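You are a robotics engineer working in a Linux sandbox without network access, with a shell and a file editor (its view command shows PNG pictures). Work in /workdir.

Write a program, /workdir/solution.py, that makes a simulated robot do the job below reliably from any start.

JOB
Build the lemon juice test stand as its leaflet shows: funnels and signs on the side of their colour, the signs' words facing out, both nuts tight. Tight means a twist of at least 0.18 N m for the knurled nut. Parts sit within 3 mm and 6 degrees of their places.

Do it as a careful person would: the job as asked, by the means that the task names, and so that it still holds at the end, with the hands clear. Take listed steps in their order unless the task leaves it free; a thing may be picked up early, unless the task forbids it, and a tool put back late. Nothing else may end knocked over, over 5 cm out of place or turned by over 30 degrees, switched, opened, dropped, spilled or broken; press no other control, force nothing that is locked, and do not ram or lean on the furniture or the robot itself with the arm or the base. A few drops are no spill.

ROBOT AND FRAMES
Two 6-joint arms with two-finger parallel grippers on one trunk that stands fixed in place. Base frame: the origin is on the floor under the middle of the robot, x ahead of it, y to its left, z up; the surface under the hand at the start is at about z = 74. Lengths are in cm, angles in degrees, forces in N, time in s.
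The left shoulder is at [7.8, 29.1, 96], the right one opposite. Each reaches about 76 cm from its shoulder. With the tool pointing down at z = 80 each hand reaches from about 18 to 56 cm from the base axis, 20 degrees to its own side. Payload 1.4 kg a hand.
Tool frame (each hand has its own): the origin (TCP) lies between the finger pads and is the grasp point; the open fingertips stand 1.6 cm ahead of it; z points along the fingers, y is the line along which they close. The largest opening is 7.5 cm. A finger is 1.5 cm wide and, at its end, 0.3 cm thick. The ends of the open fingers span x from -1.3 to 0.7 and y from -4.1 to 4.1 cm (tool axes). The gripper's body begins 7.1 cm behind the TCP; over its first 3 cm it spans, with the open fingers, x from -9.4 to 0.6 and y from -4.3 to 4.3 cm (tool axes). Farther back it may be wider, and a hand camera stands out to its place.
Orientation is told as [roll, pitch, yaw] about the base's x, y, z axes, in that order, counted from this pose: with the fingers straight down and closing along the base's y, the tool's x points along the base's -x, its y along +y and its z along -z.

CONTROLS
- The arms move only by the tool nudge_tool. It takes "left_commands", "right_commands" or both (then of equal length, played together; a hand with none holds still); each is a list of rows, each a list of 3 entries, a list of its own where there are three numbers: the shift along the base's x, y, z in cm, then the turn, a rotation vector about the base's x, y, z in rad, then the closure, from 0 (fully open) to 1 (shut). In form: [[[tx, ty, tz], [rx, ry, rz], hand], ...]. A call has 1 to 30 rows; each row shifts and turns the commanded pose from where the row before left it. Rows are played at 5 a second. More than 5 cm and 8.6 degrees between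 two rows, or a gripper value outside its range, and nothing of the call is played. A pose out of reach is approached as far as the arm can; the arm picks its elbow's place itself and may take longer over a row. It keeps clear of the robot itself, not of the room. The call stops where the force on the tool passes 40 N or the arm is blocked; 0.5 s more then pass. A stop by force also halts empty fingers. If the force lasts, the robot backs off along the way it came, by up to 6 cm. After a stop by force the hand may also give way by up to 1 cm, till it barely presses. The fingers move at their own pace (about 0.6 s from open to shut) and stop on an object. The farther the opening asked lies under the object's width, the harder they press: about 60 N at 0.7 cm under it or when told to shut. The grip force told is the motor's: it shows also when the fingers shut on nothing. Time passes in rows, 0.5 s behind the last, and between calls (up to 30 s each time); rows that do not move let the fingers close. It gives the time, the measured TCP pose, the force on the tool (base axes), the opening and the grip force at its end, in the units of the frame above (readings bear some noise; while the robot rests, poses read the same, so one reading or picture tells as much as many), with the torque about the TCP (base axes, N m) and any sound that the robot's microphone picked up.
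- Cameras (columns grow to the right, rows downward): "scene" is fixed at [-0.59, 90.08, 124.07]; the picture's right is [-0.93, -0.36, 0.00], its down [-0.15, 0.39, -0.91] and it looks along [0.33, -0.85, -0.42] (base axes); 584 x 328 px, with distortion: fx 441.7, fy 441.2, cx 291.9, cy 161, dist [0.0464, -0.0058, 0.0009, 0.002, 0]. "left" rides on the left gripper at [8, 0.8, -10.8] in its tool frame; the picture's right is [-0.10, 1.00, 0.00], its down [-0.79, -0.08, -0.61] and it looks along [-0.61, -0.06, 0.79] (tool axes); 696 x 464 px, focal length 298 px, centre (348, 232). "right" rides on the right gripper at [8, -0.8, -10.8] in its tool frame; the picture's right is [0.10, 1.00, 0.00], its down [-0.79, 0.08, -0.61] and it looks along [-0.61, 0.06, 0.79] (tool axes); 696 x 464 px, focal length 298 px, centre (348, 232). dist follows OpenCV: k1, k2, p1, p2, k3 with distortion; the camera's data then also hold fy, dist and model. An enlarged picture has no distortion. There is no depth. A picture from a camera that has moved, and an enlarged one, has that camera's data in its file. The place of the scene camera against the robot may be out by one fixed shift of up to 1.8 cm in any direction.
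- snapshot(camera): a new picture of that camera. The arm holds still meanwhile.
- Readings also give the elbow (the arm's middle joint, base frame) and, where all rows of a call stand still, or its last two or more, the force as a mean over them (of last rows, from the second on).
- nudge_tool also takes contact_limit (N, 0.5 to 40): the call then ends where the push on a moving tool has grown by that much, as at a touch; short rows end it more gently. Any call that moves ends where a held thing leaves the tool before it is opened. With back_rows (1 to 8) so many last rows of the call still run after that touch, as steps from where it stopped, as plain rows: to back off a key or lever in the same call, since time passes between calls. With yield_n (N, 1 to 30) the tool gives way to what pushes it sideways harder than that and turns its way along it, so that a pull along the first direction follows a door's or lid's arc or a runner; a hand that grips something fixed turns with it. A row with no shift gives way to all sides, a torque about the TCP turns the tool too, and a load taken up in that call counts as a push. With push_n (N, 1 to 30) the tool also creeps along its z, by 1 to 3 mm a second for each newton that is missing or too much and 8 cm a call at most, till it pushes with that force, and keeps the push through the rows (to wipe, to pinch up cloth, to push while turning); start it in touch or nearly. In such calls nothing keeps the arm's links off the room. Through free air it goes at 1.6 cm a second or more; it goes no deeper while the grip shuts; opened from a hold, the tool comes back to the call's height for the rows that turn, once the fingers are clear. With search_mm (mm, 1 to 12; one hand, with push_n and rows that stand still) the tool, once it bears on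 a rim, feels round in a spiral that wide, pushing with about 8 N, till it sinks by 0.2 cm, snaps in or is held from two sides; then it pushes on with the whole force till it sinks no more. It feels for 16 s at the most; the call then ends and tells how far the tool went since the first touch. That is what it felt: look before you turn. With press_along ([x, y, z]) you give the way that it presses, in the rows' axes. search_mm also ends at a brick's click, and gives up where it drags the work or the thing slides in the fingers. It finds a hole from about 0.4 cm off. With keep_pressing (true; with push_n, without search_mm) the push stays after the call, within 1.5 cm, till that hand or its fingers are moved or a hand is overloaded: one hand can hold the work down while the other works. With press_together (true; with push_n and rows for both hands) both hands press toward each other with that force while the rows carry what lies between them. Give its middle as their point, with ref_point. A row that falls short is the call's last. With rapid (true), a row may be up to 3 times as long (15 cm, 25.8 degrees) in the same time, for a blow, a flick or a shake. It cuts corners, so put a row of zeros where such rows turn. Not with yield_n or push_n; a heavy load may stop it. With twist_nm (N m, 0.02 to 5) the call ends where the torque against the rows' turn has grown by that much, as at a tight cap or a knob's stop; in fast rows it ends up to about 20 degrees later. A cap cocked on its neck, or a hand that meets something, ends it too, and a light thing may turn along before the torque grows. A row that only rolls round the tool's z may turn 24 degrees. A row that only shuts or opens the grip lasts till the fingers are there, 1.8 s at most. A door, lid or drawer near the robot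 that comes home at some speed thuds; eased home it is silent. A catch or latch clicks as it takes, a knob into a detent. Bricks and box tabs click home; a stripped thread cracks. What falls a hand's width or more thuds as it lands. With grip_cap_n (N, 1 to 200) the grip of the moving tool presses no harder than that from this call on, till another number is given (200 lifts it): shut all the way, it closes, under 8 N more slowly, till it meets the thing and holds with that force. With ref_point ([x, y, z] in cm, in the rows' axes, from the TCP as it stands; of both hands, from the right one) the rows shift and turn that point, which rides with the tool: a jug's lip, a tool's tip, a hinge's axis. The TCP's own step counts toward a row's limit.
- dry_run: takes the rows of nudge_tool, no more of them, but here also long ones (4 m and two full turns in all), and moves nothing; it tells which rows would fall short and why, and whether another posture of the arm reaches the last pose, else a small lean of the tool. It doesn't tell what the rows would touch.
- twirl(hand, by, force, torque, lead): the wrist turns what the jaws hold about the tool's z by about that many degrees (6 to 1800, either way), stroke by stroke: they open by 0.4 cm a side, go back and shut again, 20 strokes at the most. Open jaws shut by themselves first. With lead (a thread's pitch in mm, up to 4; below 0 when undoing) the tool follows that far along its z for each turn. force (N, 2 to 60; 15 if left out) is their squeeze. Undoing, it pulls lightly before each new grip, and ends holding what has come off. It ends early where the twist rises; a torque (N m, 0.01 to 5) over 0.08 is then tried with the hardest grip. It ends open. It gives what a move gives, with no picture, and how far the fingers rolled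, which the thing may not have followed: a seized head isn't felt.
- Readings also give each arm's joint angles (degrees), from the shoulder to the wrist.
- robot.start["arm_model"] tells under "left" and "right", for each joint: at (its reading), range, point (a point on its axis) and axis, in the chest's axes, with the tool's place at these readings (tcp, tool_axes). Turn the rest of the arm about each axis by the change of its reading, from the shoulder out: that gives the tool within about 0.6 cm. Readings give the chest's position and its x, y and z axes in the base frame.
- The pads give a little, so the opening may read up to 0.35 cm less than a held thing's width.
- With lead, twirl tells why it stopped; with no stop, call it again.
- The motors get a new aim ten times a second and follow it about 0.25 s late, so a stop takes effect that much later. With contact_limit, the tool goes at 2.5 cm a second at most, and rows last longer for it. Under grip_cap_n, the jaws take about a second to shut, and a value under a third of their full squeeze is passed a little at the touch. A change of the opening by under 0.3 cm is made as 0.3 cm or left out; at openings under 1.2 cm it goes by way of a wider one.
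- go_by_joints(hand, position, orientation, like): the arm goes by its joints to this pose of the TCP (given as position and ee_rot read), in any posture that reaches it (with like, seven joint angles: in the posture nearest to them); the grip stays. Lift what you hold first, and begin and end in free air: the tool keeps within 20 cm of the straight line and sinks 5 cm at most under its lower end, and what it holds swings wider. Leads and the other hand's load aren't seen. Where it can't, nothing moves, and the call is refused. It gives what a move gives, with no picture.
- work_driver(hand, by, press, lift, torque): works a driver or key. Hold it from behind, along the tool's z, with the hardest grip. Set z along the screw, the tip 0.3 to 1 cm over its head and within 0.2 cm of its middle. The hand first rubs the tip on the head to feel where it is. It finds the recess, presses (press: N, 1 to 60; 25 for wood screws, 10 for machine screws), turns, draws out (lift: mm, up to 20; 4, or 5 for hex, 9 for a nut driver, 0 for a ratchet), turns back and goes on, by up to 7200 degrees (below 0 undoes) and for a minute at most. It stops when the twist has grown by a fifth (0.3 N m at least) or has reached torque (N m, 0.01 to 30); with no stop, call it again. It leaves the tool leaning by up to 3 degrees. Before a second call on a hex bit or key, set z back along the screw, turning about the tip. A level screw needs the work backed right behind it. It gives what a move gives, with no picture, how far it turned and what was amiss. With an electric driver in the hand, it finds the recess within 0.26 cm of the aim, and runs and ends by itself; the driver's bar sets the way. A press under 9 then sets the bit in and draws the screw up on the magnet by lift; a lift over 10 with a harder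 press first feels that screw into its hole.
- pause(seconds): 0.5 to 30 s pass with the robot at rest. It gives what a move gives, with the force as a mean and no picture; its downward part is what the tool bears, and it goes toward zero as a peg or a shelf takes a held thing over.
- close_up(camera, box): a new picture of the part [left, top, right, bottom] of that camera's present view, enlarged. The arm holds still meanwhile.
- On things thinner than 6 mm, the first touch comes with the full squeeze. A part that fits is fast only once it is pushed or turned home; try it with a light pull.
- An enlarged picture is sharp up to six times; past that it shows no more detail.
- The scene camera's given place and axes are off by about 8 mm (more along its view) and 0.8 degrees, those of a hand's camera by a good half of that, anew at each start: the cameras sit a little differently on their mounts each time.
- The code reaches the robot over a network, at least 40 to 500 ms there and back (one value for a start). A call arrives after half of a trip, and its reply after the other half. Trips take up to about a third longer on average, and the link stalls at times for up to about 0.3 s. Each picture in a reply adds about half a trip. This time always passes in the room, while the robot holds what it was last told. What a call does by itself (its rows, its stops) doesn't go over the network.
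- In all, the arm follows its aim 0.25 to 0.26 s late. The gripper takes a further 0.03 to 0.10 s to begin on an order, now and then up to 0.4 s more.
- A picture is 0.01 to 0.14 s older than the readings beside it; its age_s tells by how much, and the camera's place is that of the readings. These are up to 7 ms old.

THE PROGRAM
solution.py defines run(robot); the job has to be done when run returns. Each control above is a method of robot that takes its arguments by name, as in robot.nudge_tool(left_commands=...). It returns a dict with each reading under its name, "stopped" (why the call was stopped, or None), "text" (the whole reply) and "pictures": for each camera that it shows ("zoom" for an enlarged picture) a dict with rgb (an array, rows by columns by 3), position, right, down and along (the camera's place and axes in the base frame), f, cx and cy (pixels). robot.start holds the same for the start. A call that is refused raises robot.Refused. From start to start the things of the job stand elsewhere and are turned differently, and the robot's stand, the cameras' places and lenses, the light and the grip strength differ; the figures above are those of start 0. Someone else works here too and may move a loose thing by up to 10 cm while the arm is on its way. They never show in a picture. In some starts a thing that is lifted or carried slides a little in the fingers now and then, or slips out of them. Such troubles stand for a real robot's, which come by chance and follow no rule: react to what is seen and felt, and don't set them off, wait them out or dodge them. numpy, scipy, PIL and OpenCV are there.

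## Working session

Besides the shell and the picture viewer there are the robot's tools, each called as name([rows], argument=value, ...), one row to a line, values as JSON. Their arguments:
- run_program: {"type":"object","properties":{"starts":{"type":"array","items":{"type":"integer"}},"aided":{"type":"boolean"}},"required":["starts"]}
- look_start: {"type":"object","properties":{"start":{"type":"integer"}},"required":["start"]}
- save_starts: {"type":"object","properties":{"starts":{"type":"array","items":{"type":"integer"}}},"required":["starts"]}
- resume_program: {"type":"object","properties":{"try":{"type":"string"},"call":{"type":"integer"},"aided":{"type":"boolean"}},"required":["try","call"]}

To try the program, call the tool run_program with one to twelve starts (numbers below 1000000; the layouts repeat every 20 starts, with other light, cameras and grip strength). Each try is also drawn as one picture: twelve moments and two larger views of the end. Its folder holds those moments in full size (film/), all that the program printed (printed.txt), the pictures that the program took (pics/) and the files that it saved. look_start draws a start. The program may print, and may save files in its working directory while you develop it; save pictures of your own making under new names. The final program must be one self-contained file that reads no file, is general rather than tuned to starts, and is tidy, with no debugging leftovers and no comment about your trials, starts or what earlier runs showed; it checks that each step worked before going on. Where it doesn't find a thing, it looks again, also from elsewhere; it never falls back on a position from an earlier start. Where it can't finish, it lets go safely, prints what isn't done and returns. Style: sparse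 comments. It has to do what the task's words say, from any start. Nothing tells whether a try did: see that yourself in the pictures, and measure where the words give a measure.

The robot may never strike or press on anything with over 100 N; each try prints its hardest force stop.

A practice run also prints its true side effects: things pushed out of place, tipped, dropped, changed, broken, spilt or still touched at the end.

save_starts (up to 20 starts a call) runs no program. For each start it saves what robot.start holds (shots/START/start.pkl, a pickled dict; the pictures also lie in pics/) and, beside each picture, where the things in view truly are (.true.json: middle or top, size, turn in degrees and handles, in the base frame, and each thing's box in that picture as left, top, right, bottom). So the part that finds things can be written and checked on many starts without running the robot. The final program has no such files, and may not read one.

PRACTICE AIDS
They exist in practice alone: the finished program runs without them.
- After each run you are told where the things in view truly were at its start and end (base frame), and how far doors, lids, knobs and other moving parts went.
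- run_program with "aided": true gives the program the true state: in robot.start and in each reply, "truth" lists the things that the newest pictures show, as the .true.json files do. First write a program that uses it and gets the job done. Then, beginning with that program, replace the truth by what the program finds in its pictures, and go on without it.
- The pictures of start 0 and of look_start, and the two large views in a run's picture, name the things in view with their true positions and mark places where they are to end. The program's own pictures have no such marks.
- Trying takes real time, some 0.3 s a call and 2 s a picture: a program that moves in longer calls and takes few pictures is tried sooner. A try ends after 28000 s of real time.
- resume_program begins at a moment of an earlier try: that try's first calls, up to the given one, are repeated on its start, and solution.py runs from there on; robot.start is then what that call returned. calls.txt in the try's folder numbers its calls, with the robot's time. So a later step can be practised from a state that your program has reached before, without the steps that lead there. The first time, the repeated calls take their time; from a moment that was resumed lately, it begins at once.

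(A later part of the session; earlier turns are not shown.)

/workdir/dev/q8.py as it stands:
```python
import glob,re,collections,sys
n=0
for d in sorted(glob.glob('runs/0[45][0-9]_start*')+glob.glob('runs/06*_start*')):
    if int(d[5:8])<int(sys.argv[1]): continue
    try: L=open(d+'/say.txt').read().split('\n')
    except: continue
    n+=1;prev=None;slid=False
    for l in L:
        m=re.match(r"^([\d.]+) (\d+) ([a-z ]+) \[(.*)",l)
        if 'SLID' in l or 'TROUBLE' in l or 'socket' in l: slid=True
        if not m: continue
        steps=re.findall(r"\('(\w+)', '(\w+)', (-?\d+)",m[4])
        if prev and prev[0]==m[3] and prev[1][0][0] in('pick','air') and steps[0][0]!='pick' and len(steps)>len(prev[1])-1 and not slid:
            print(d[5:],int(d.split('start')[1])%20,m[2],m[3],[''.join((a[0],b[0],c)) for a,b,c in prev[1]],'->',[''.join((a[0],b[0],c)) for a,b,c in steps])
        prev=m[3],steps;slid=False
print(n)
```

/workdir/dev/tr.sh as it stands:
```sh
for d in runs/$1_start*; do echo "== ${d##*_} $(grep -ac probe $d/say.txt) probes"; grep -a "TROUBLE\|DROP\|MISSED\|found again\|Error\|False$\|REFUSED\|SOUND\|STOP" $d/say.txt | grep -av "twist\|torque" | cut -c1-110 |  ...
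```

run_program(starts=[221,223,224,226,227,228,229,230,232,237,293,313])

```text
start 221: the program ran to its end; ended at 1645 s after 843 calls; force stops 0; side effects: none; picture: runs/061_start221/film.png
truly, at the start (base frame, cm): marble slab middle [44.3, -4.1, 75.1], turned -87.0 degrees; funnel bridge middle [28.2, -7.0, 74.6], turned -89.0 degrees; square post middle [49.5, 25.7, 81.4], turned -102.0 degrees; test glass middle [56.4, -1.3, 77.8], turned 109.0 degrees; blue sign middle [42.1, 19.1, 77.7], turned -102.0 degrees; blue funnel middle [55.5, -44.3, 76.7], turned 89.0 degrees; pip sieve middle [38.8, -25.3, 75.6], turned -91.0 degrees; reamer cone middle [25.4, -30.7, 76.7], turned -48.0 degrees; square post middle [47.9, 18.7, 81.4], turned -102.0 degrees; test glass middle [48.9, 37.4, 77.8], turned -65.0 degrees; red sign middle [44.0, 27.7, 77.7], turned -102.0 degrees; red funnel middle [50.8, -26.5, 76.7], turned 85.0 degrees; pip sieve middle [41.3, -38.9, 75.6], turned -85.0 degrees; reamer cone middle [28.9, -43.0, 76.7], turned -43.0 degrees; knurled nut middle [55.3, 7.1, 74.8], turned 172.0 degrees; knurled nut middle [33.4, 12.8, 74.8], turned 47.0 degrees
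truly, at the end (base frame, cm): marble slab middle [44.3, -4.1, 75.1], turned -87.0 degrees; funnel bridge middle [45.3, -4.1, 87.0], turned -87.0 degrees; square post middle [44.6, 8.4, 81.6], turned -89.0 degrees; test glass middle [45.6, -9.3, 79.3], turned 112.0 degrees; blue sign middle [39.5, 6.4, 77.5], turned -87.0 degrees; blue funnel middle [44.1, 1.1, 87.9], turned -87.0 degrees; pip sieve middle [45.6, -9.4, 91.2], turned -87.0 degrees; reamer cone middle [45.6, -9.4, 92.7], turned 3.0 degrees; square post middle [46.0, -16.5, 81.6], turned -179.0 degrees; test glass middle [45.0, 1.1, 79.3], turned -126.0 degrees; red sign middle [40.7, -15.2, 77.5], turned -86.0 degrees; red funnel middle [44.7, -9.4, 87.9], turned -87.0 degrees; pip sieve middle [45.1, 1.2, 91.2], turned -88.0 degrees; reamer cone middle [45.1, 1.3, 92.7], turned 92.0 degrees; knurled nut middle [46.0, -16.5, 88.4], turned -127.0 degrees; knurled nut middle [44.6, 8.3, 88.4], turned -3.0 degrees
truly, parts that move: right fridge door turns from 0 (shut) to 100 (open) degrees: 0 at the start, 0 to 0 on the way, 0 at the end
The stand is built.

start 223: the program ran to its end; ended at 2233 s after 1042 calls; force stops 0; side effects: none; picture: runs/061_start223/film.png
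truly, at the start (base frame, cm): marble slab middle [58.3, -2.9, 75.1], turned -76.0 degrees; funnel bridge middle [38.9, -14.5, 74.6], turned -91.0 degrees; square post middle [62.1, 32.5, 81.4], turned -74.0 degrees; test glass middle [36.4, 6.2, 77.8], turned 34.0 degrees; blue sign middle [58.7, 23.2, 77.7], turned -74.0 degrees; blue funnel middle [63.3, -38.7, 76.7], turned -70.0 degrees; pip sieve middle [48.3, -27.5, 75.6], turned -89.0 degrees; reamer cone middle [38.7, -35.2, 76.7], turned -153.0 degrees; square post middle [64.1, 25.5, 81.4], turned -74.0 degrees; test glass middle [43.0, 16.4, 77.8], turned 123.0 degrees; red sign middle [56.3, 31.7, 77.7], turned -74.0 degrees; red funnel middle [60.0, -25.2, 76.7], turned -87.0 degrees; pip sieve middle [49.4, -47.3, 75.6], turned 26.0 degrees; reamer cone middle [35.6, -44.3, 76.7], turned 27.0 degrees; knurled nut middle [46.4, 27.3, 74.8], turned 107.0 degrees; knurled nut middle [36.8, 34.8, 74.8], turned -94.0 degrees
truly, at the end (base frame, cm): marble slab middle [58.3, -2.9, 75.1], turned -76.0 degrees; funnel bridge middle [59.2, -2.6, 87.0], turned -75.0 degrees; square post middle [56.2, 9.5, 81.6], turned -168.0 degrees; test glass middle [60.5, -7.6, 79.3], turned -13.0 degrees; blue sign middle [51.5, 6.6, 77.5], turned -76.0 degrees; blue funnel middle [57.1, 2.3, 87.9], turned -75.0 degrees; pip sieve middle [60.7, -7.5, 91.2], turned -75.0 degrees; reamer cone middle [60.8, -7.5, 92.7], turned -75.0 degrees; square post middle [62.4, -14.7, 81.6], turned -168.0 degrees; test glass middle [58.0, 2.4, 79.3], turned 122.0 degrees; red sign middle [56.9, -14.3, 77.5], turned -76.0 degrees; red funnel middle [59.8, -7.8, 87.9], turned -76.0 degrees; pip sieve middle [58.1, 2.5, 91.2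], turned 104.0 degrees; reamer cone middle [58.1, 2.6, 92.7], turned 104.0 degrees; knurled nut middle [56.2, 9.5, 88.4], turned -160.0 degrees; post holder middle [60.5, 28.3, 75.2], turned -74.0 degrees
The stand is built.

start 224: the program ran to its end; ended at 2051 s after 971 calls; force stops 0; side effects: none; picture: runs/061_start224/film.png
truly, at the start (base frame, cm): marble slab middle [50.4, 0.3, 75.1], turned -88.0 degrees; funnel bridge middle [34.8, 7.8, 74.6], turned -79.0 degrees; square post middle [56.1, 37.6, 81.4], turned -88.0 degrees; test glass middle [40.4, 38.7, 77.8], turned 7.0 degrees; blue sign middle [50.6, 29.3, 77.7], turned -88.0 degrees; blue funnel middle [60.9, -40.3, 76.7], turned 150.0 degrees; pip sieve middle [36.3, -16.1, 75.6], turned -70.0 degrees; reamer cone middle [25.4, -11.9, 76.7], turned -121.0 degrees; square post middle [56.4, 30.4, 81.4], turned -88.0 degrees; test glass middle [28.2, 39.3, 77.8], turned 68.0 degrees; red sign middle [50.2, 38.1, 77.7], turned -88.0 degrees; red funnel middle [49.3, -21.5, 76.7], turned -84.0 degrees; pip sieve middle [41.3, -35.0, 75.6], turned 161.0 degrees; reamer cone middle [25.7, -29.8, 76.7], turned -123.0 degrees; knurled nut middle [39.2, 31.6, 74.8], turned 21.0 degrees; knurled nut middle [23.2, -1.8, 74.8], turned -147.0 degrees
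truly, at the end (base frame, cm): marble slab middle [50.4, 0.3, 75.1], turned -88.0 degrees; funnel bridge middle [51.5, 0.4, 87.0], turned -87.0 degrees; square post middle [50.8, 12.8, 81.6], turned -89.0 degrees; test glass middle [51.6, -4.9, 79.3], turned -50.0 degrees; blue sign middle [45.7, 10.9, 77.5], turned -87.0 degrees; blue funnel middle [50.4, 5.5, 87.9], turned -88.0 degrees; pip sieve middle [51.9, -4.8, 91.2], turned -88.0 degrees; reamer cone middle [51.9, -4.8, 92.7], turned -178.0 degrees; square post middle [51.9, -12.1, 81.6], turned -180.0 degrees; test glass middle [51.2, 5.5, 79.3], turned -32.0 degrees; red sign middle [46.7, -10.7, 77.5], turned -88.0 degrees; red funnel middle [50.9, -4.9, 87.9], turned -87.0 degrees; pip sieve middle [51.4, 5.5, 91.2], turned -88.0 degrees; reamer cone middle [51.4, 5.4, 92.7], turned -88.0 degrees; knurled nut middle [50.8, 12.8, 88.4], turned 91.0 degrees; knurled nut middle [51.9, -12.1, 88.4], turned 43.0 degrees
The stand is built.

start 226: the program ran to its end; ended at 1901 s after 912 calls; force stops 0; side effects: none; picture: runs/061_start226/film.png
truly, at the start (base frame, cm): marble slab middle [47.3, -4.6, 75.1], turned -95.0 degrees; funnel bridge middle [32.9, -5.1, 74.6], turned -99.0 degrees; square post middle [55.6, 24.4, 81.4], turned -103.0 degrees; test glass middle [23.8, 6.8, 77.8], turned 177.0 degrees; blue sign middle [48.1, 17.9, 77.7], turned -103.0 degrees; blue funnel middle [51.6, -39.6, 76.7], turned -171.0 degrees; pip sieve middle [34.2, -29.4, 75.6], turned -32.0 degrees; reamer cone middle [22.3, -10.5, 76.7], turned 155.0 degrees; square post middle [54.0, 17.4, 81.4], turned -103.0 degrees; test glass middle [31.9, 26.6, 77.8], turned -8.0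 degrees; red sign middle [50.1, 26.5, 77.7], turned -103.0 degrees; red funnel middle [51.5, -27.2, 76.7], turned -93.0 degrees; pip sieve middle [28.2, -47.7, 75.6], turned -142.0 degrees; reamer cone middle [40.0, -40.9, 76.7], turned 64.0 degrees; knurled nut middle [38.0, 17.3, 74.8], turned -160.0 degrees; knurled nut middle [28.3, 18.2, 74.8], turned 131.0 degrees
truly, at the end (base frame, cm): marble slab middle [47.3, -4.6, 75.1], turned -95.0 degrees; funnel bridge middle [48.3, -4.6, 87.0], turned -95.0 degrees; square post middle [49.4, 7.8, 81.6], turned -97.0 degrees; test glass middle [47.8, -9.9, 79.3], turned 142.0 degrees; blue sign middle [44.1, 6.5, 77.5], turned -95.0 degrees; blue funnel middle [47.9, 0.6, 87.9], turned -96.0 degrees; pip sieve middle [48.0, -9.6, 91.2], turned -4.0 degrees; reamer cone middle [48.0, -9.7, 92.7], turned -94.0 degrees; square post middle [47.3, -17.0, 81.6], turned 174.0 degrees; test glass middle [48.8, 0.6, 79.3], turned -28.0 degrees; red sign middle [42.3, -15.0, 77.5], turned -95.0 degrees; red funnel middle [47.0, -9.7, 87.9], turned -93.0 degrees; pip sieve middle [48.9, 0.5, 91.2], turned -5.0 degrees; reamer cone middle [48.9, 0.5, 92.7], turned 84.0 degrees; knurled nut middle [47.3, -17.0, 88.4], turned 28.0 degrees; knurled nut middle [49.4, 7.8, 88.4], turned 108.0 degrees
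The stand is built.

start 227: the program ran to its end; ended at 1990 s after 1005 calls; force stops 0; side effects: none; picture: runs/061_start227/film.png
truly, at the start (base frame, cm): marble slab middle [54.9, 2.7, 75.1], turned -75.0 degrees; funnel bridge middle [36.5, 1.5, 74.6], turned -91.0 degrees; square post middle [60.2, 32.3, 81.4], turned -94.0 degrees; test glass middle [32.3, 22.5, 77.8], turned -73.0 degrees; blue sign middle [53.9, 24.7, 77.7], turned -94.0 degrees; blue funnel middle [75.3, -34.0, 76.7], turned -168.0 degrees; pip sieve middle [39.6, -19.6, 75.6], turned 176.0 degrees; reamer cone middle [25.8, -27.3, 76.7], turned 147.0 degrees; square post middle [59.7, 25.1, 81.4], turned -94.0 degrees; test glass middle [42.4, 34.1, 77.8], turned -138.0 degrees; red sign middle [54.5, 33.4, 77.7], turned -94.0 degrees; red funnel middle [55.6, -21.5, 76.7], turned 173.0 degrees; pip sieve middle [51.0, -33.9, 75.6], turned 165.0 degrees; reamer cone middle [36.8, -44.2, 76.7], turned -48.0 degrees; knurled nut middle [43.3, 43.3, 74.8], turned -138.0 degrees; knurled nut middle [26.7, 12.0, 74.8], turned -108.0 degrees
truly, at the end (base frame, cm): marble slab middle [54.9, 2.7, 75.1], turned -75.0 degrees; funnel bridge middle [55.8, 3.0, 87.0], turned -75.0 degrees; square post middle [52.6, 15.0, 81.6], turned -77.0 degrees; test glass middle [57.2, -2.1, 79.3], turned -57.0 degrees; blue sign middle [48.1, 12.0, 77.5], turned -75.0 degrees; blue funnel middle [53.7, 7.8, 87.9], turned -74.0 degrees; pip sieve middle [57.4, -2.0, 91.2], turned -166.0 degrees; reamer cone middle [57.5, -2.0, 92.7], turned -165.0 degrees; square post middle [59.1, -9.0, 81.6], turned -167.0 degrees; test glass middle [54.5, 8.0, 79.3], turned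 -168.0 degrees; red sign middle [53.6, -8.9, 77.5], turned -75.0 degrees; red funnel middle [56.4, -2.3, 87.9], turned -71.0 degrees; pip sieve middle [54.6, 8.1, 91.2], turned -165.0 degrees; reamer cone middle [54.6, 8.1, 92.7], turned 15.0 degrees; knurled nut middle [52.7, 15.0, 88.4], turned 137.0 degrees; knurled nut middle [59.1, -9.0, 88.4], turned -142.0 degrees
The stand is built.

start 228: the program ran to its end; ended at 2173 s after 988 calls; force stops 0; side effects: none; picture: runs/061_start228/film.png
truly, at the start (base frame, cm): marble slab middle [52.3, 8.3, 75.1], turned 99.0 degrees; funnel bridge middle [34.4, -13.3, 74.6], turned -86.0 degrees; square post middle [60.2, 44.1, 81.4], turned -70.0 degrees; test glass middle [36.0, 23.8, 77.8], turned -20.0 degrees; blue sign middle [57.4, 34.6, 77.7], turned -70.0 degrees; blue funnel middle [61.4, -30.3, 76.7], turned -100.0 degrees; pip sieve middle [48.9, -15.7, 75.6], turned -67.0 degrees; reamer cone middle [54.3, -40.4, 76.7], turned 140.0 degrees; square post middle [62.6, 37.3, 81.4], turned -70.0 degrees; test glass middle [75.6, 30.8, 77.8], turned 94.0 degrees; red sign middle [54.4, 42.9, 77.7], turned -70.0 degrees; red funnel middle [61.6, -15.5, 76.7], turned -93.0 degrees; pip sieve middle [48.5, -28.7, 75.6], turned -90.0 degrees; reamer cone middle [72.0, -26.9, 76.7], turned -92.0 degrees; knurled nut middle [45.0, 47.9, 74.8], turned -156.0 degrees; knurled nut middle [35.5, 30.9, 74.8], turned 5.0 degrees
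truly, at the end (base frame, cm): marble slab middle [52.3, 8.3, 75.1], turned 99.0 degrees; funnel bridge middle [51.3, 8.1, 87.0], turned -81.0 degrees; square post middle [53.1, -4.1, 81.6], turned -83.0 degrees; test glass middle [50.4, 13.4, 79.3], turned -27.0 degrees; blue sign middle [58.1, -1.8, 77.5], turned 99.0 degrees; blue funnel middle [53.1, 3.1, 87.9], turned 98.0 degrees; pip sieve middle [50.5, 13.1, 91.2], turned 8.0 degrees; reamer cone middle [52.3, 3.0, 92.7], turned -169.0 degrees; square post middle [49.4, 20.5, 81.6], turned -83.0 degrees; test glass middle [52.1, 3.0, 79.3], turned 58.0 degrees; red sign middle [54.8, 19.7, 77.5], turned 99.0 degrees; red funnel middle [51.3, 13.3, 87.9], turned 99.0 degrees; pip sieve middle [52.3, 3.0, 91.2], turned -81.0 degrees; reamer cone middle [50.5, 13.1, 92.7], turned -82.0 degrees; knurled nut middle [53.1, -4.1, 88.4], turned 110.0 degrees; knurled nut middle [49.4, 20.5, 88.4], turned 40.0 degrees
The stand is built.

start 229: the program ran to its end; ended at 1931 s after 1025 calls; force stops 0; side effects: none; picture: runs/061_start229/film.png
truly, at the start (base frame, cm): marble slab middle [55.0, 8.3, 75.1], turned -81.0 degrees; funnel bridge middle [39.3, 5.6, 74.6], turned -97.0 degrees; square post middle [55.7, 37.7, 81.4], turned -90.0 degrees; test glass middle [38.8, 44.4, 77.8], turned 39.0 degrees; blue sign middle [49.9, 29.7, 77.7], turned -90.0 degrees; blue funnel middle [59.5, -37.7, 76.7], turned 129.0 degrees; pip sieve middle [41.3, -17.3, 75.6], turned -75.0 degrees; reamer cone middle [28.9, -10.3, 76.7], turned 172.0 degrees; square post middle [55.7, 30.5, 81.4], turned -90.0 degrees; test glass middle [32.5, 25.1, 77.8], turned 109.0 degrees; red sign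 middle [49.9, 38.5, 77.7], turned -90.0 degrees; red funnel middle [57.1, -14.4, 76.7], turned -80.0 degrees; pip sieve middle [40.6, -28.9, 75.6], turned -97.0 degrees; reamer cone middle [29.9, -20.4, 76.7], turned -113.0 degrees; knurled nut middle [38.7, 28.6, 74.8], turned 49.0 degrees; knurled nut middle [28.1, 11.5, 74.8], turned -154.0 degrees
truly, at the end (base frame, cm): marble slab middle [55.0, 8.3, 75.1], turned -81.0 degrees; funnel bridge middle [55.9, 8.4, 87.0], turned -81.0 degrees; square post middle [54.1, 20.8, 81.6], turned -84.0 degrees; test glass middle [55.2, 13.5, 79.3], turned -13.0 degrees; blue sign middle [49.2, 18.3, 77.5], turned -81.0 degrees; blue funnel middle [54.3, 13.3, 87.9], turned -81.0 degrees; pip sieve middle [56.6, 3.3, 91.2], turned 8.0 degrees; reamer cone middle [56.6, 3.3, 92.7], turned -172.0 degrees; square post middle [57.9, -4.0, 81.6], turned -173.0 degrees; test glass middle [56.8, 3.2, 79.3], turned 117.0 degrees; red sign middle [52.4, -3.1, 77.5], turned -82.0 degrees; red funnel middle [55.7, 3.1, 87.9], turned -82.0 degrees; pip sieve middle [55.4, 13.5, 91.2], turned 9.0 degrees; reamer cone middle [55.4, 13.5, 92.7], turned -82.0 degrees; knurled nut middle [54.1, 20.8, 88.4], turned -128.0 degrees; knurled nut middle [57.9, -4.0, 88.4], turned 124.0 degrees
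The stand is built.

start 230: the program ran to its end; ended at 2139 s after 995 calls; force stops 0; side effects: none; picture: runs/061_start230/film.png
truly, at the start (base frame, cm): marble slab middle [55.4, 12.6, 75.1], turned -96.0 degrees; funnel bridge middle [38.5, 13.2, 74.6], turned 94.0 degrees; square post middle [53.4, 42.4, 81.4], turned -93.0 degrees; test glass middle [49.1, 60.0, 77.8], turned 72.0 degrees; blue sign middle [47.1, 34.8, 77.7], turned -93.0 degrees; blue funnel middle [64.6, -23.1, 76.7], turned -64.0 degrees; pip sieve middle [51.2, -21.3, 75.6], turned 90.0 degrees; reamer cone middle [29.6, -13.3, 76.7], turned 4.0 degrees; square post middle [52.9, 35.2, 81.4], turned -93.0 degrees; test glass middle [65.9, 41.0, 77.8], turned 42.0 degrees; red sign middle [47.6, 43.6, 77.7], turned -93.0 degrees; red funnel middle [58.6, -9.8, 76.7], turned 106.0 degrees; pip sieve middle [40.3, -31.7, 75.6], turned -96.0 degrees; reamer cone middle [37.7, -19.7, 76.7], turned 82.0 degrees; knurled nut middle [29.2, 27.1, 74.8], turned 174.0 degrees; knurled nut middle [52.5, 50.9, 74.8], turned -13.0 degrees
truly, at the end (base frame, cm): marble slab middle [55.4, 12.6, 75.1], turned -96.0 degrees; funnel bridge middle [56.4, 12.5, 87.0], turned 84.0 degrees; square post middle [57.7, 24.9, 81.6], turned -99.0 degrees; test glass middle [56.9, 17.6, 79.3], turned -28.0 degrees; blue sign middle [52.4, 23.7, 77.5], turned -96.0 degrees; blue funnel middle [56.1, 17.8, 87.9], turned -97.0 degrees; pip sieve middle [56.0, 7.3, 91.2], turned 174.0 degrees; reamer cone middle [57.1, 17.7, 92.7], turned 84.0 degrees; square post middle [55.1, 0.0, 81.6], turned -98.0 degrees; test glass middle [55.9, 7.2, 79.3], turned -41.0 degrees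; red sign middle [50.1, 2.3, 77.5], turned -96.0 degrees; red funnel middle [55.1, 7.4, 87.9], turned -96.0 degrees; pip sieve middle [57.1, 17.7, 91.2], turned -6.0 degrees; reamer cone middle [56.1, 7.3, 92.7], turned 84.0 degrees; knurled nut middle [55.1, 0.0, 88.4], turned 168.0 degrees; knurled nut middle [57.7, 24.9, 88.4], turned -83.0 degrees
The stand is built.

start 232: the program ran to its end; ended at 1904 s after 936 calls; force stops 0; side effects: none; picture: runs/061_start232/film.png
truly, at the start (base frame, cm): marble slab middle [53.2, -4.1, 75.1], turned -82.0 degrees; funnel bridge middle [40.1, -5.6, 74.6], turned -90.0 degrees; square post middle [53.8, 27.1, 81.4], turned -79.0 degrees; test glass middle [68.5, 37.5, 77.8], turned -29.0 degrees; blue sign middle [49.7, 18.1, 77.7], turned -79.0 degrees; blue funnel middle [72.2, -43.9, 76.7], turned 67.0 degrees; pip sieve middle [50.3, -40.1, 75.6], turned -23.0 degrees; reamer cone middle [31.5, -8.8, 76.7], turned -2.0 degrees; square post middle [55.2, 20.0, 81.4], turned -79.0 degrees; test glass middle [50.0, 38.3, 77.8], turned 62.0 degrees; red sign middle [48.0, 26.7, 77.7], turned -79.0 degrees; red funnel middle [64.6, -30.0, 76.7], turned -109.0 degrees; pip sieve middle [37.3, -43.4, 75.6], turned 157.0 degrees; reamer cone middle [36.9, -25.3, 76.7], turned 122.0 degrees; knurled nut middle [41.0, 12.9, 74.8], turned -76.0 degrees; knurled nut middle [38.1, 18.8, 74.8], turned -146.0 degrees
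truly, at the end (base frame, cm): marble slab middle [53.2, -4.1, 75.1], turned -82.0 degrees; funnel bridge middle [54.2, -4.0, 87.0], turned -82.0 degrees; square post middle [52.5, 8.3, 81.6], turned -84.0 degrees; test glass middle [53.5, 1.1, 79.3], turned -66.0 degrees; blue sign middle [47.6, 6.0, 77.5], turned -82.0 degrees; blue funnel middle [52.6, 1.0, 87.9], turned -81.0 degrees; pip sieve middle [54.7, -9.1, 91.2], turned 8.0 degrees; reamer cone middle [54.8, -9.1, 92.7], turned 8.0 degrees; square post middle [55.9, -16.3, 81.6], turned -174.0 degrees; test glass middle [54.9, -9.1, 79.3], turned 9.0 degrees; red sign middle [50.6, -15.5, 77.5], turned -82.0 degrees; red funnel middle [53.9, -9.2, 87.9], turned -82.0 degrees; pip sieve middle [53.5, 1.2, 91.2], turned -171.0 degrees; reamer cone middle [53.5, 1.2, 92.7], turned -171.0 degrees; knurled nut middle [55.9, -16.3, 88.4], turned -140.0 degrees; knurled nut middle [52.5, 8.3, 88.4], turned 167.0 degrees
The stand is built.

start 237: the program ran to its end; ended at 1854 s after 918 calls; force stops 0; side effects: none; picture: runs/061_start237/film.png
truly, at the start (base frame, cm): marble slab middle [51.7, -1.5, 75.1], turned -95.0 degrees; funnel bridge middle [33.4, -1.1, 74.6], turned 76.0 degrees; square post middle [53.3, 29.4, 81.4], turned -94.0 degrees; test glass middle [57.8, 41.5, 77.8], turned 97.0 degrees; blue sign middle [46.9, 21.8, 77.7], turned -94.0 degrees; blue funnel middle [57.2, -36.8, 76.7], turned -97.0 degrees; pip sieve middle [40.0, -26.0, 75.6], turned -72.0 degrees; reamer cone middle [29.6, -21.2, 76.7], turned -116.0 degrees; square post middle [52.8, 22.2, 81.4], turned -94.0 degrees; test glass middle [30.6, 31.3, 77.8], turned -173.0 degrees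; red sign middle [47.6, 30.6, 77.7], turned -94.0 degrees; red funnel middle [55.6, -24.0, 76.7], turned -106.0 degrees; pip sieve middle [41.4, -43.9, 75.6], turned -159.0 degrees; reamer cone middle [55.2, -48.5, 76.7], turned 119.0 degrees; knurled nut middle [41.0, 17.3, 74.8], turned 141.0 degrees; knurled nut middle [63.9, 39.2, 74.8], turned 81.0 degrees
truly, at the end (base frame, cm): marble slab middle [51.7, -1.5, 75.1], turned -95.0 degrees; funnel bridge middle [52.7, -1.6, 87.0], turned 85.0 degrees; square post middle [53.8, 10.8, 81.6], turned -97.0 degrees; test glass middle [53.1, 3.6, 79.3], turned 62.0 degrees; blue sign middle [48.5, 9.5, 77.5], turned -95.0 degrees; blue funnel middle [52.3, 3.7, 87.9], turned -95.0 degrees; pip sieve middle [52.4, -6.8, 91.2], turned -95.0 degrees; reamer cone middle [52.5, -6.8, 92.7], turned -95.0 degrees; square post middle [51.7, -14.1, 81.6], turned 173.0 degrees; test glass middle [52.3, -6.8, 79.3], turned -163.0 degrees; red sign middle [46.7, -12.0, 77.5], turned -95.0 degrees; red funnel middle [51.4, -6.7, 87.9], turned -93.0 degrees; pip sieve middle [53.2, 3.7, 91.2], turned 175.0 degrees; reamer cone middle [53.2, 3.7, 92.7], turned 175.0 degrees; knurled nut middle [51.7, -14.1, 88.4], turned -27.0 degrees; knurled nut middle [53.8, 10.8, 88.4], turned 13.0 degrees
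The stand is built.

start 293: the program ran to its end; ended at 2232 s after 1221 calls; force stops 0; side effects: none; picture: runs/061_start293/film.png
truly, at the start (base frame, cm): marble slab middle [63.7, 3.2, 75.1], turned 94.0 degrees; funnel bridge middle [47.8, 8.5, 74.6], turned -77.0 degrees; square post middle [65.9, 32.9, 81.4], turned -93.0 degrees; test glass middle [42.6, 30.5, 77.8], turned 28.0 degrees; blue sign middle [59.7, 25.2, 77.7], turned -93.0 degrees; blue funnel middle [68.9, -35.6, 76.7], turned 107.0 degrees; pip sieve middle [52.6, -24.9, 75.6], turned -69.0 degrees; reamer cone middle [45.6, -13.4, 76.7], turned -91.0 degrees; square post middle [65.5, 25.7, 81.4], turned -93.0 degrees; test glass middle [52.3, 35.1, 77.8], turned -139.0 degrees; red sign middle [60.1, 34.0, 77.7], turned -93.0 degrees; red funnel middle [67.7, -22.1, 76.7], turned 124.0 degrees; pip sieve middle [52.7, -43.4, 75.6], turned 151.0 degrees; reamer cone middle [35.3, -4.6, 76.7], turned -138.0 degrees; knurled nut middle [52.6, 27.6, 74.8], turned -127.0 degrees; knurled nut middle [42.7, 43.1, 74.8], turned -141.0 degrees
truly, at the end (base frame, cm): marble slab middle [63.7, 3.2, 75.1], turned 94.0 degrees; funnel bridge middle [62.7, 3.2, 87.0], turned -86.0 degrees; square post middle [63.5, -9.3, 81.6], turned -179.0 degrees; test glass middle [62.9, -2.0, 79.3], turned 2.0 degrees; blue sign middle [68.6, -7.2, 77.5], turned 93.0 degrees; blue funnel middle [64.0, -1.9, 87.9], turned 97.0 degrees; pip sieve middle [62.5, 8.4, 91.2], turned 4.0 degrees; reamer cone middle [62.6, 8.4, 92.7], turned 4.0 degrees; square post middle [61.9, 15.6, 81.6], turned -89.0 degrees; test glass middle [62.4, 8.4, 79.3], turned -166.0 degrees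; red sign middle [67.3, 14.3, 77.5], turned 93.0 degrees; red funnel middle [63.3, 8.6, 87.9], turned 96.0 degrees; pip sieve middle [63.2, -2.0, 91.2], turned -175.0 degrees; reamer cone middle [63.2, -1.9, 92.7], turned -175.0 degrees; knurled nut middle [61.9, 15.6, 88.4], turned -178.0 degrees; knurled nut middle [63.5, -9.3, 88.4], turned 113.0 degrees
The stand is built.

start 313: the program ran to its end; ended at 2333 s after 1168 calls; force stops 0; side effects: none; picture: runs/061_start313/film.png
truly, at the start (base frame, cm): marble slab middle [63.7, 3.2, 75.1], turned 94.0 degrees; funnel bridge middle [47.8, 8.5, 74.6], turned -77.0 degrees; square post middle [65.9, 32.9, 81.4], turned -93.0 degrees; test glass middle [42.6, 30.5, 77.8], turned 28.0 degrees; blue sign middle [59.7, 25.2, 77.7], turned -93.0 degrees; blue funnel middle [68.9, -35.6, 76.7], turned 107.0 degrees; pip sieve middle [52.6, -24.9, 75.6], turned -69.0 degrees; reamer cone middle [45.6, -13.4, 76.7], turned -91.0 degrees; square post middle [65.5, 25.7, 81.4], turned -93.0 degrees; test glass middle [52.3, 35.1, 77.8], turned -139.0 degrees; red sign middle [60.1, 34.0, 77.7], turned -93.0 degrees; red funnel middle [67.7, -22.1, 76.7], turned 124.0 degrees; pip sieve middle [52.7, -43.4, 75.6], turned 151.0 degrees; reamer cone middle [35.3, -4.6, 76.7], turned -138.0 degrees; knurled nut middle [52.6, 27.6, 74.8], turned -127.0 degrees; knurled nut middle [42.7, 43.1, 74.8], turned -141.0 degrees
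truly, at the end (base frame, cm): marble slab middle [63.7, 3.2, 75.1], turned 94.0 degrees; funnel bridge middle [62.8, 3.2, 87.0], turned -86.0 degrees; square post middle [63.5, -9.3, 81.6], turned -179.0 degrees; test glass middle [63.1, -2.0, 79.3], turned 3.0 degrees; blue sign middle [68.6, -7.3, 77.5], turned 93.0 degrees; blue funnel middle [64.1, -1.8, 87.9], turned 96.0 degrees; pip sieve middle [62.6, 8.4, 91.2], turned 3.0 degrees; reamer cone middle [62.6, 8.3, 92.7], turned 3.0 degrees; square post middle [61.9, 15.6, 81.6], turned -89.0 degrees; test glass middle [62.3, 8.4, 79.3], turned -166.0 degrees; red sign middle [67.2, 14.3, 77.5], turned 93.0 degrees; red funnel middle [63.4, 8.5, 87.9], turned 96.0 degrees; pip sieve middle [63.3, -1.9, 91.2], turned -177.0 degrees; reamer cone middle [63.3, -1.9, 92.7], turned -177.0 degrees; knurled nut middle [61.9, 15.6, 88.4], turned -170.0 degrees; knurled nut middle [63.5, -9.3, 88.4], turned 115.0 degrees
The stand is built.
```

```bash
cd /workdir && python3 dev/q8.py 61; sh dev/tr.sh 061 | cut -c1-260; cat dev/q3.py; python3 dev/q3.py 57 | tail -30; ls dev
```

```text
061_start227 7 330 bridge ['pl35', 'sl35'] -> ['tl32', 'pl42', 'sl42']
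061_start232 12 713 blue funnel ['pr56', 'al35', 'sl35'] -> ['tr55', 'pl35', 'sl35']
061_start237 17 296 bridge ['pl35', 'sl35'] -> ['tl30', 'pl35', 'sl35']
12
== start221 15 probes
      1     TROUBLE the glass is not where it was
      1     found again glass 1.26 [40.34 38.97 77.85] 0
== start223 18 probes
== start224 17 probes
      1     TROUBLE the fingers missed the bridge
      1    STOP 327 stopped in row 7 (left hand): the held thing left the tool; the commanded pose is now the measured
      1     DROP bridge [33.79 13.77 76.94]
      1     TROUBLE the bridge has slipped out
      1     found again bridge 1.24 [33.67 13.86 74.61] 0
== start226 16 probes
      1     TROUBLE the sieve is not where it was
      1     found again sieve 1.26 [ 28.78 -47.82  75.72] 0
== start227 17 probes
      1     TROUBLE the nut is not where it was
      1     found again nut 1.35 [29.65  4.52 75.14] 0
== start228 15 probes
      1     TROUBLE the blue funnel is not where it was
      1     found again blue funnel 1.41 [ 67.46 -35.81  76.51] 0
      1     TROUBLE the sieve is not where it was
      1     found again sieve 1.41 [ 48.37 -15.43  75.44] 0
== start229 15 probes
      1     TROUBLE the cone is not where it was
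      1     found again cone 1.1 [ 38.56 -13.7   76.96] 0
== start230 16 probes
      1    STOP 804 stopped in row 7 (left hand): the held thing left the tool; the commanded pose is now the measured
      1     DROP sieve [37.91 -6.27 76.67]
      1     TROUBLE the sieve has slipped out
      1     found again sieve 1.31 [37.71 -5.84 75.46] 0
      1     TROUBLE the sieve is not where it was
      1     found again sieve 1.12 [ 42.69 -11.63  75.23] 0
      1     TROUBLE the blue funnel can't be made out
== start232 17 probes
== start237 17 probes
      1     TROUBLE the nut is not where it was
      1     found again nut 1.58 [30.54 -0.27 74.86] 0
== start293 17 probes
== start313 16 probes
      1     TROUBLE the nut is not where it was
      1     found again nut 1.61 [39.33 35.21 74.82] 0
# true offsets (base axes, mm) from the slab's nominal places at each checkpoint
import pickle,glob,sys,numpy as np
tot={}
for d in sum([sorted(glob.glob(f'runs/{int(a):03d}_start*')) for a in sys.argv[1:]],[]):
    L=pickle.load(open(d+'/log.pkl','rb'));cks={int(f.split('ck_')[1][:4]):f.split('_')[-1][:-4] for f in glob.glob(d+'/ck_*')};last={};slab=None;out=[]
    for c,l in enumerate(L):
        for t in (l and l[2].get('truth')) or []:
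            if 'slab' in t['name']: slab=t
            k={87.0:'B',87.9:'F',91.2:'S',92.7:'C'}.get(t['centre'][2])
            if slab and k:
                a=np.radians(slab['yaw']);R=np.array([[np.cos(a),-np.sin(a)],[np.sin(a),np.cos(a)]]);p=np.array(t['centre'][:2])
                if k=='F': b=np.radians(t['yaw']);p=p+.93*np.array([-np.sin(b),np.cos(b)])
                s=0 if k=='B' else np.sign((R.T@(p-slab['centre'][:2]))[0]);last[k,s]=10*(p-slab['centre'][:2]-R@[5.2*s,1])
        n=cks.get(c,'')
        if n[:4] in('funn','siev','cone'):
            s=int(n.lstrip('funelsivco'));out.append(n+' '+' '.join(f'{k}{last[k,s][0]:+.1f},{last[k,s][1]:+.1f}' for k in 'FSC' if (k,s) in last))
            for k in 'FSC':
                if (k,s) in last: tot.setdefault((n[:4],k),[]).append(np.hypot(*last[k,s]))
    if out and '-q' not in sys.argv: print(d[5:],'B',last.get(('B',0),np.zeros(2)).round(1),' | '.join(o for o in out if o[0]!='f'))
for k,v in tot.items(): print(k,len(v),np.round([np.mean(v),np.max(v)],2))
057_start184 B [-1.  -0.3] sieve1 F+0.5,-0.1 S+1.2,+0.6 | sieve-1 F-0.9,+0.0 S-0.2,+0.7 | cone1 F+0.5,+0.8 S+1.2,+0.6 C+1.2,-0.4 | cone-1 F-0.9,+0.0 S-0.2,+0.7 C+0.8,-0.3
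057_start185 B [-0.7 -0.2] sieve1 F+0.6,+0.5 S+1.6,+0.4 | sieve-1 F+0.1,+1.0 S+1.0,+1.1 | cone1 F-0.4,+0.5 S+0.6,+0.4 C+0.6,+0.4 | cone-1 F+0.1,+1.0 S-0.0,+2.1 C+1.0,+2.1
057_start186 B [-1.   0.9] sieve1 F+0.8,+2.0 S+0.6,+1.7 | sieve-1 F-0.2,+1.3 S+0.5,+2.1 | cone1 F+0.8,+2.0 S+1.6,+1.7 C+0.6,+1.7 | cone-1 F-0.2,+2.1 S+0.5,+2.1 C+1.5,+2.1
057_start187 B [-0.7  0.4] sieve1 F+0.9,+1.0 S+0.9,+1.6 | sieve-1 F+0.6,+1.2 S+0.8,+1.2 C-2.2,+1.2 | cone1 F-1.1,+1.0 S-1.1,+1.6 C-1.1,+2.6 | cone-1 F-0.4,+1.2 S-0.2,+2.2 C-0.2,+2.2
057_start188 B [-0.1 -0.4] sieve1 F+0.8,-1.3 S+1.0,+0.2 | sieve-1 F+0.6,-0.5 S+1.7,-0.1 | cone1 F+0.8,-1.3 S+1.0,-0.8 C+1.0,-0.8 | cone-1 F+0.6,+0.5 S+1.7,+0.9 C+1.7,+0.9
057_start189 B [ 0.1 -1.6] sieve1 F+1.2,-1.7 S+2.0,-2.2 | sieve-1 F+1.4,-1.5 S+2.3,-1.9 | cone1 F+0.2,-1.7 S-0.0,-1.2 C-0.0,-1.2 | cone-1 F-0.5,-1.6 S-0.7,-0.9 C-0.7,-0.9
057_start190 B [0.1 0. ] sieve1 F+0.8,-0.1 S+1.5,-0.2 | sieve-1 F+0.9,-0.5 S+0.6,-0.7 | cone1 F+0.8,-0.1 S+2.5,-0.2 C+2.5,-0.2 | cone-1 F+0.9,-0.5 S+0.6,+0.3 C+0.6,+0.3
057_start191 B [-0.2  1.3] sieve1 F+0.6,+1.3 S+0.8,+1.1 C+31.8,-35.9 | sieve-1 F+0.7,+0.2 S+1.9,+0.5 | cone1 F-1.4,+1.5 S-2.2,+2.1 C-2.2,+2.1 | cone-1 F-0.3,+0.1 S-0.1,-0.5 C+0.9,-0.5
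057_start197 B [ 0.  -0.1] sieve1 F+1.8,+0.0 S+2.6,+0.7 | sieve-1 F+0.8,+0.3 S+1.5,+0.1 C+1.5,+0.1 | cone1 F-0.2,+0.0 S-1.4,-0.3 C-0.4,-0.3 | cone-1 F+0.8,+0.3 S+1.5,+0.1 C+1.5,+0.1
057_start203 B [-0.7  0.6] sieve1 F+0.7,+1.3 S+1.7,+1.0 C+3.7,+2.0 | sieve-1 F-0.1,+0.5 S+0.9,+1.1 | cone1 F+0.7,+0.3 S+1.7,+1.0 C+2.7,+1.0 | cone-1 F-0.1,+1.5 S+0.9,+2.1 C+0.9,+2.1
('funn', 'F') 20 [1.21 2.51]
('siev', 'F') 20 [1.23 2.2 ]
('siev', 'S') 20 [1.71 2.97]
('cone', 'F') 20 [1.18 2.2 ]
('cone', 'S') 20 [1.66 3.  ]
('cone', 'C') 20 [1.73 3.  ]
('funn', 'C') 2 [29.6  48.01]
('siev', 'C') 4 [14.06 48.01]
('funn', 'S') 2 [31.42 51.95]
an.py
base.py
c1.py
e1.py
e2.py
e3.py
e4.py
e5.py
e6.py
e7.py
e8.py
ed.py
g1.py
g2.py
g3.py
g4.py
g5.py
h1.py
l1.py
l2.py
l3.py
lab.py
lean.py
mock.py
moves.py
mv.py
n1.py
n2.py
n3.py
n4.py
near.py
p1.py
p10.py
p6.py
p6b.py
p7.py
p8.py
p9.py
q1.py
q2.py
q3.py
q4.py
q5.py
q6.py
q7.py
q8.py
r1.py
r2.py
r3.py
rec.py
s1.py
stat.py
t1.py
t2.py
t3.py
t5.py
tr.sh
x_lay.py
x_reopen.py
x_wrist.py
```

```bash
cd /workdir && ls -d runs/05[3-7]_* | tr '\n' ' '; diff runs/055_start164/solution.py runs/056_start176/solution.py | cut -c1-200; python3 dev/q3.py 56 | tail -18 | cut -c1-200; python3 dev/q3.py 52 | tail -16 | cut -c1-200
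```

```text
runs/053_start160 runs/054_start163 runs/055_start164 runs/055_start165 runs/055_start166 runs/055_start167 runs/055_start168 runs/055_start169 runs/055_start170 runs/055_start171 runs/055_start172 runs/055_start173 runs/055_start174 runs/055_start175 runs/056_start176 runs/056_start177 runs/056_start178 runs/056_start179 runs/056_start180 runs/056_start181 runs/056_start182 runs/056_start183 runs/057_start184 runs/057_start185 runs/057_start186 runs/057_start187 runs/057_start188 runs/057_start189 runs/057_start190 runs/057_start191 runs/057_start197 runs/057_start203 2153a2154,2169
> def centre_stack(room, arm, seat):
>     """Draws a seated cone over the middle of the bridge's hole, since the play of its funnel and its sieve adds up."""
>     held, hole = arm.load[1], seat.beside("funnel", seat.side)
>     for _ in range(2):
>         arm.relax()
>         pose, seen = arm.tool @ held, fit_support(room, hole.support, [room.look(arm)]).good
>         miss = step_to(pose, hole.pose())[:2]
>         say('    CENTRE', step_to(pose, hole.pose())[:3], (arm.tool @ arm.mount)[:3, 3] - pose[:3, 3], (hole.support.pose @ shift(z=6))[:3, 3] - hole.support.pose[:3, 3], len(room.robot.log) - 1); t
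>         if not (seen and 0.1 < norm(miss) < 0.5):
>             return
>         arm.sink(-0.3, held)
>         arm.trim(shift(*miss) @ pose, held)
>         arm.sink((arm.tool @ held)[2, 3] - pose[2, 3] + 0.05, held)
>         say('    centred', step_to(shift(*miss) @ pose, arm.tool @ held)) #dev
> 
> 
2293a2310,2312
>     def beside(self, kind, side=None):
>         return next(s for s in self.room.seats if s.kind == kind and side in (None, s.side))
> 
2295c2314
<         return next(s.part for s in self.room.seats if s.kind == kind and side in (None, s.side))
---
>         return self.beside(kind, side).part
2413a2433,2434
>             if part.kind == "cone":
>                 centre_stack(room, arm, seat)
056_start176 B [0.  0.5] sieve1 F+0.6,-0.1 S+1.3,+0.4 C+4.3,-1.6 | sieve-1 F+1.0,+1.0 S+1.7,+0.5 | cone1 F+0.6,-0.1 S+1.3,-0.6 C+1.3,-1.6 | cone-1 F+1.0,+0.0 S+0.7,-0.5 C+0.7,-0.5
056_start177 B [-1.  -1.1] sieve1 F+0.8,+0.0 S+0.6,+0.7 | sieve-1 F-0.2,-1.6 S+1.5,-1.9 | cone1 F+0.8,+0.0 S+0.6,+0.7 C+0.6,+0.7 | cone-1 F-0.2,-0.6 S+0.5,+0.1 C+1.5,+0.1
056_start178 B [0.  0.2] sieve1 F+1.2,+1.0 S+1.9,+1.2 | sieve-1 F+0.4,+1.2 S+1.1,+1.2 | cone1 F+0.2,+1.0 S+0.9,+2.2 C+0.9,+2.2 | cone-1 F+0.4,+1.2 S+1.1,+2.2 C+1.1,+2.2
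056_start179 B [0.  0.1] sieve1 F+0.8,-0.1 S+1.5,-0.1 | sieve-1 F+0.8,+1.0 S+1.6,+0.3 | cone1 F+0.8,-0.3 S+0.5,-2.1 C+1.5,-2.1 | cone-1 F-0.2,-0.0 S+0.6,-0.7 C+0.6,-0.7
056_start180 B [0.2 0.9] sieve1 F-0.8,+1.2 S-0.9,+2.0 C+1.1,+1.0 | sieve-1 F-0.6,+0.9 S-0.7,+1.9 | cone1 F+0.2,+1.0 S-0.9,+2.0 C-0.9,+2.0 | cone-1 F-0.6,+0.9 S-0.7,+1.9 C+0.3,+1.9
056_start181 B [ 0.  -0.5] sieve1 F+0.5,+0.4 S+2.3,-0.6 | sieve-1 F+0.0,+0.2 S+0.7,-0.5 | cone1 F+0.5,+0.4 S+1.3,-0.6 C+1.3,-0.6 | cone-1 F-1.0,-2.0 S-2.3,-1.5 C-2.3,-2.5
056_start182 B [-1.  -0.3] sieve1 F-0.1,-1.1 S+1.7,-0.4 | sieve-1 F+0.7,+0.0 S+1.4,-0.2 C+2.4,-0.2 | cone1 F-0.1,-1.1 S+1.7,-1.4 C+1.7,-1.4 | cone-1 F+0.7,+0.0 S+1.4,-0.2 C+1.4,-0.2
056_start183 B [-0.7  1.6] sieve1 F+0.7,+1.3 S+1.7,+1.0 | sieve-1 F-0.1,+1.4 S+0.9,+1.1 | cone1 F+0.7,+1.3 S+1.7,+1.0 C+1.7,+1.0 | cone-1 F-0.1,+1.5 S-0.1,+3.1 C-0.1,+3.1
('funn', 'F') 16 [1.02 1.93]
('siev', 'F') 16 [1.08 1.59]
('siev', 'S') 16 [1.71 2.45]
('siev', 'C') 3 [2.81 4.58]
('cone', 'F') 16 [1.01 2.2 ]
('cone', 'S') 16 [1.78 3.13]
('cone', 'C') 16 [1.94 3.34]
('funn', 'S') 4 [27.35 70.58]
052_start156 B [0.  0.5] sieve1 F+0.6,-0.3 S+1.3,+0.4 | sieve-1 F+1.0,-1.0 S+1.7,-0.5 | cone1 F+0.6,+0.7 S+0.3,+1.4 C+1.3,+1.4 | cone-1 F+0.0,+0.0 S-1.3,+0.5 C-1.3,+0.5
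052_start157 B [ 0.  -1.1] sieve1 F-1.2,-1.1 S-0.4,+0.7 | sieve-1 F-0.2,-0.7 S+1.5,-0.9 | cone1 F-1.2,+0.0 S-0.4,+0.7 C-1.4,+0.7 | cone-1 F-0.2,-0.7 S-0.5,-0.9 C-0.5,-0.9
052_start158 B [ 0.  -0.8] sieve1 F+0.2,+0.2 S+1.9,+0.2 | sieve-1 F+0.4,-0.1 S+1.1,+0.2 | cone1 F+0.2,+0.2 S+0.9,+0.2 C+1.9,+1.2 | cone-1 F+0.4,-0.1 S+0.1,+0.2 C+0.1,+1.2
052_start159 B [-1.   1.1] sieve1 F-0.2,+1.9 S+0.5,+1.9 | sieve-1 F-0.2,+0.1 S+1.6,+0.3 | cone1 F-0.2,+0.9 S+0.5,+0.9 C+0.5,+1.9 | cone-1 F-0.2,+1.1 S+0.6,+1.3 C+1.6,+1.3
052_start161 B [ 0.  -0.5] sieve1 F+0.6,-0.1 S+1.3,-0.6 C+3.3,+1.4 | sieve-1 F+1.0,-1.0 S+1.7,-0.5 | cone1 F+0.6,-0.1 S+0.3,-0.6 C+0.3,-0.6 | cone-1 F+0.0,-1.0 S-0.3,-1.5 C-0.3,-2.5
052_start162 B [ 0.  -0.3] sieve1 F+0.9,+1.1 S+0.7,+1.6 | sieve-1 F-0.3,-0.8 S+0.4,-1.2 | cone1 F-0.1,+0.1 S-0.3,+0.6 C-1.3,+1.6 | cone-1 F-0.3,-0.8 S+0.4,-1.2 C+0.4,-1.2
052_start163 B [-0.7  0.6] sieve1 F+0.7,+0.3 S+1.7,+0.0 | sieve-1 F-0.1,+1.4 S+0.9,+1.1 C+2.9,+2.1 | cone1 F+0.7,+0.4 S+1.7,+1.0 C+1.7,+1.0 | cone-1 F-0.1,+1.4 S+0.9,+2.1 C+0.9,+2.1
('funn', 'F') 14 [1.06 1.79]
('funn', 'S') 4 [42.66 70.71]
('siev', 'F') 14 [0.98 1.92]
('siev', 'S') 14 [1.55 2.  ]
('cone', 'F') 14 [0.74 1.38]
('cone', 'S') 14 [1.19 2.3 ]
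('cone', 'C') 14 [1.72 2.47]
('siev', 'C') 2 [3.58 3.58]
```

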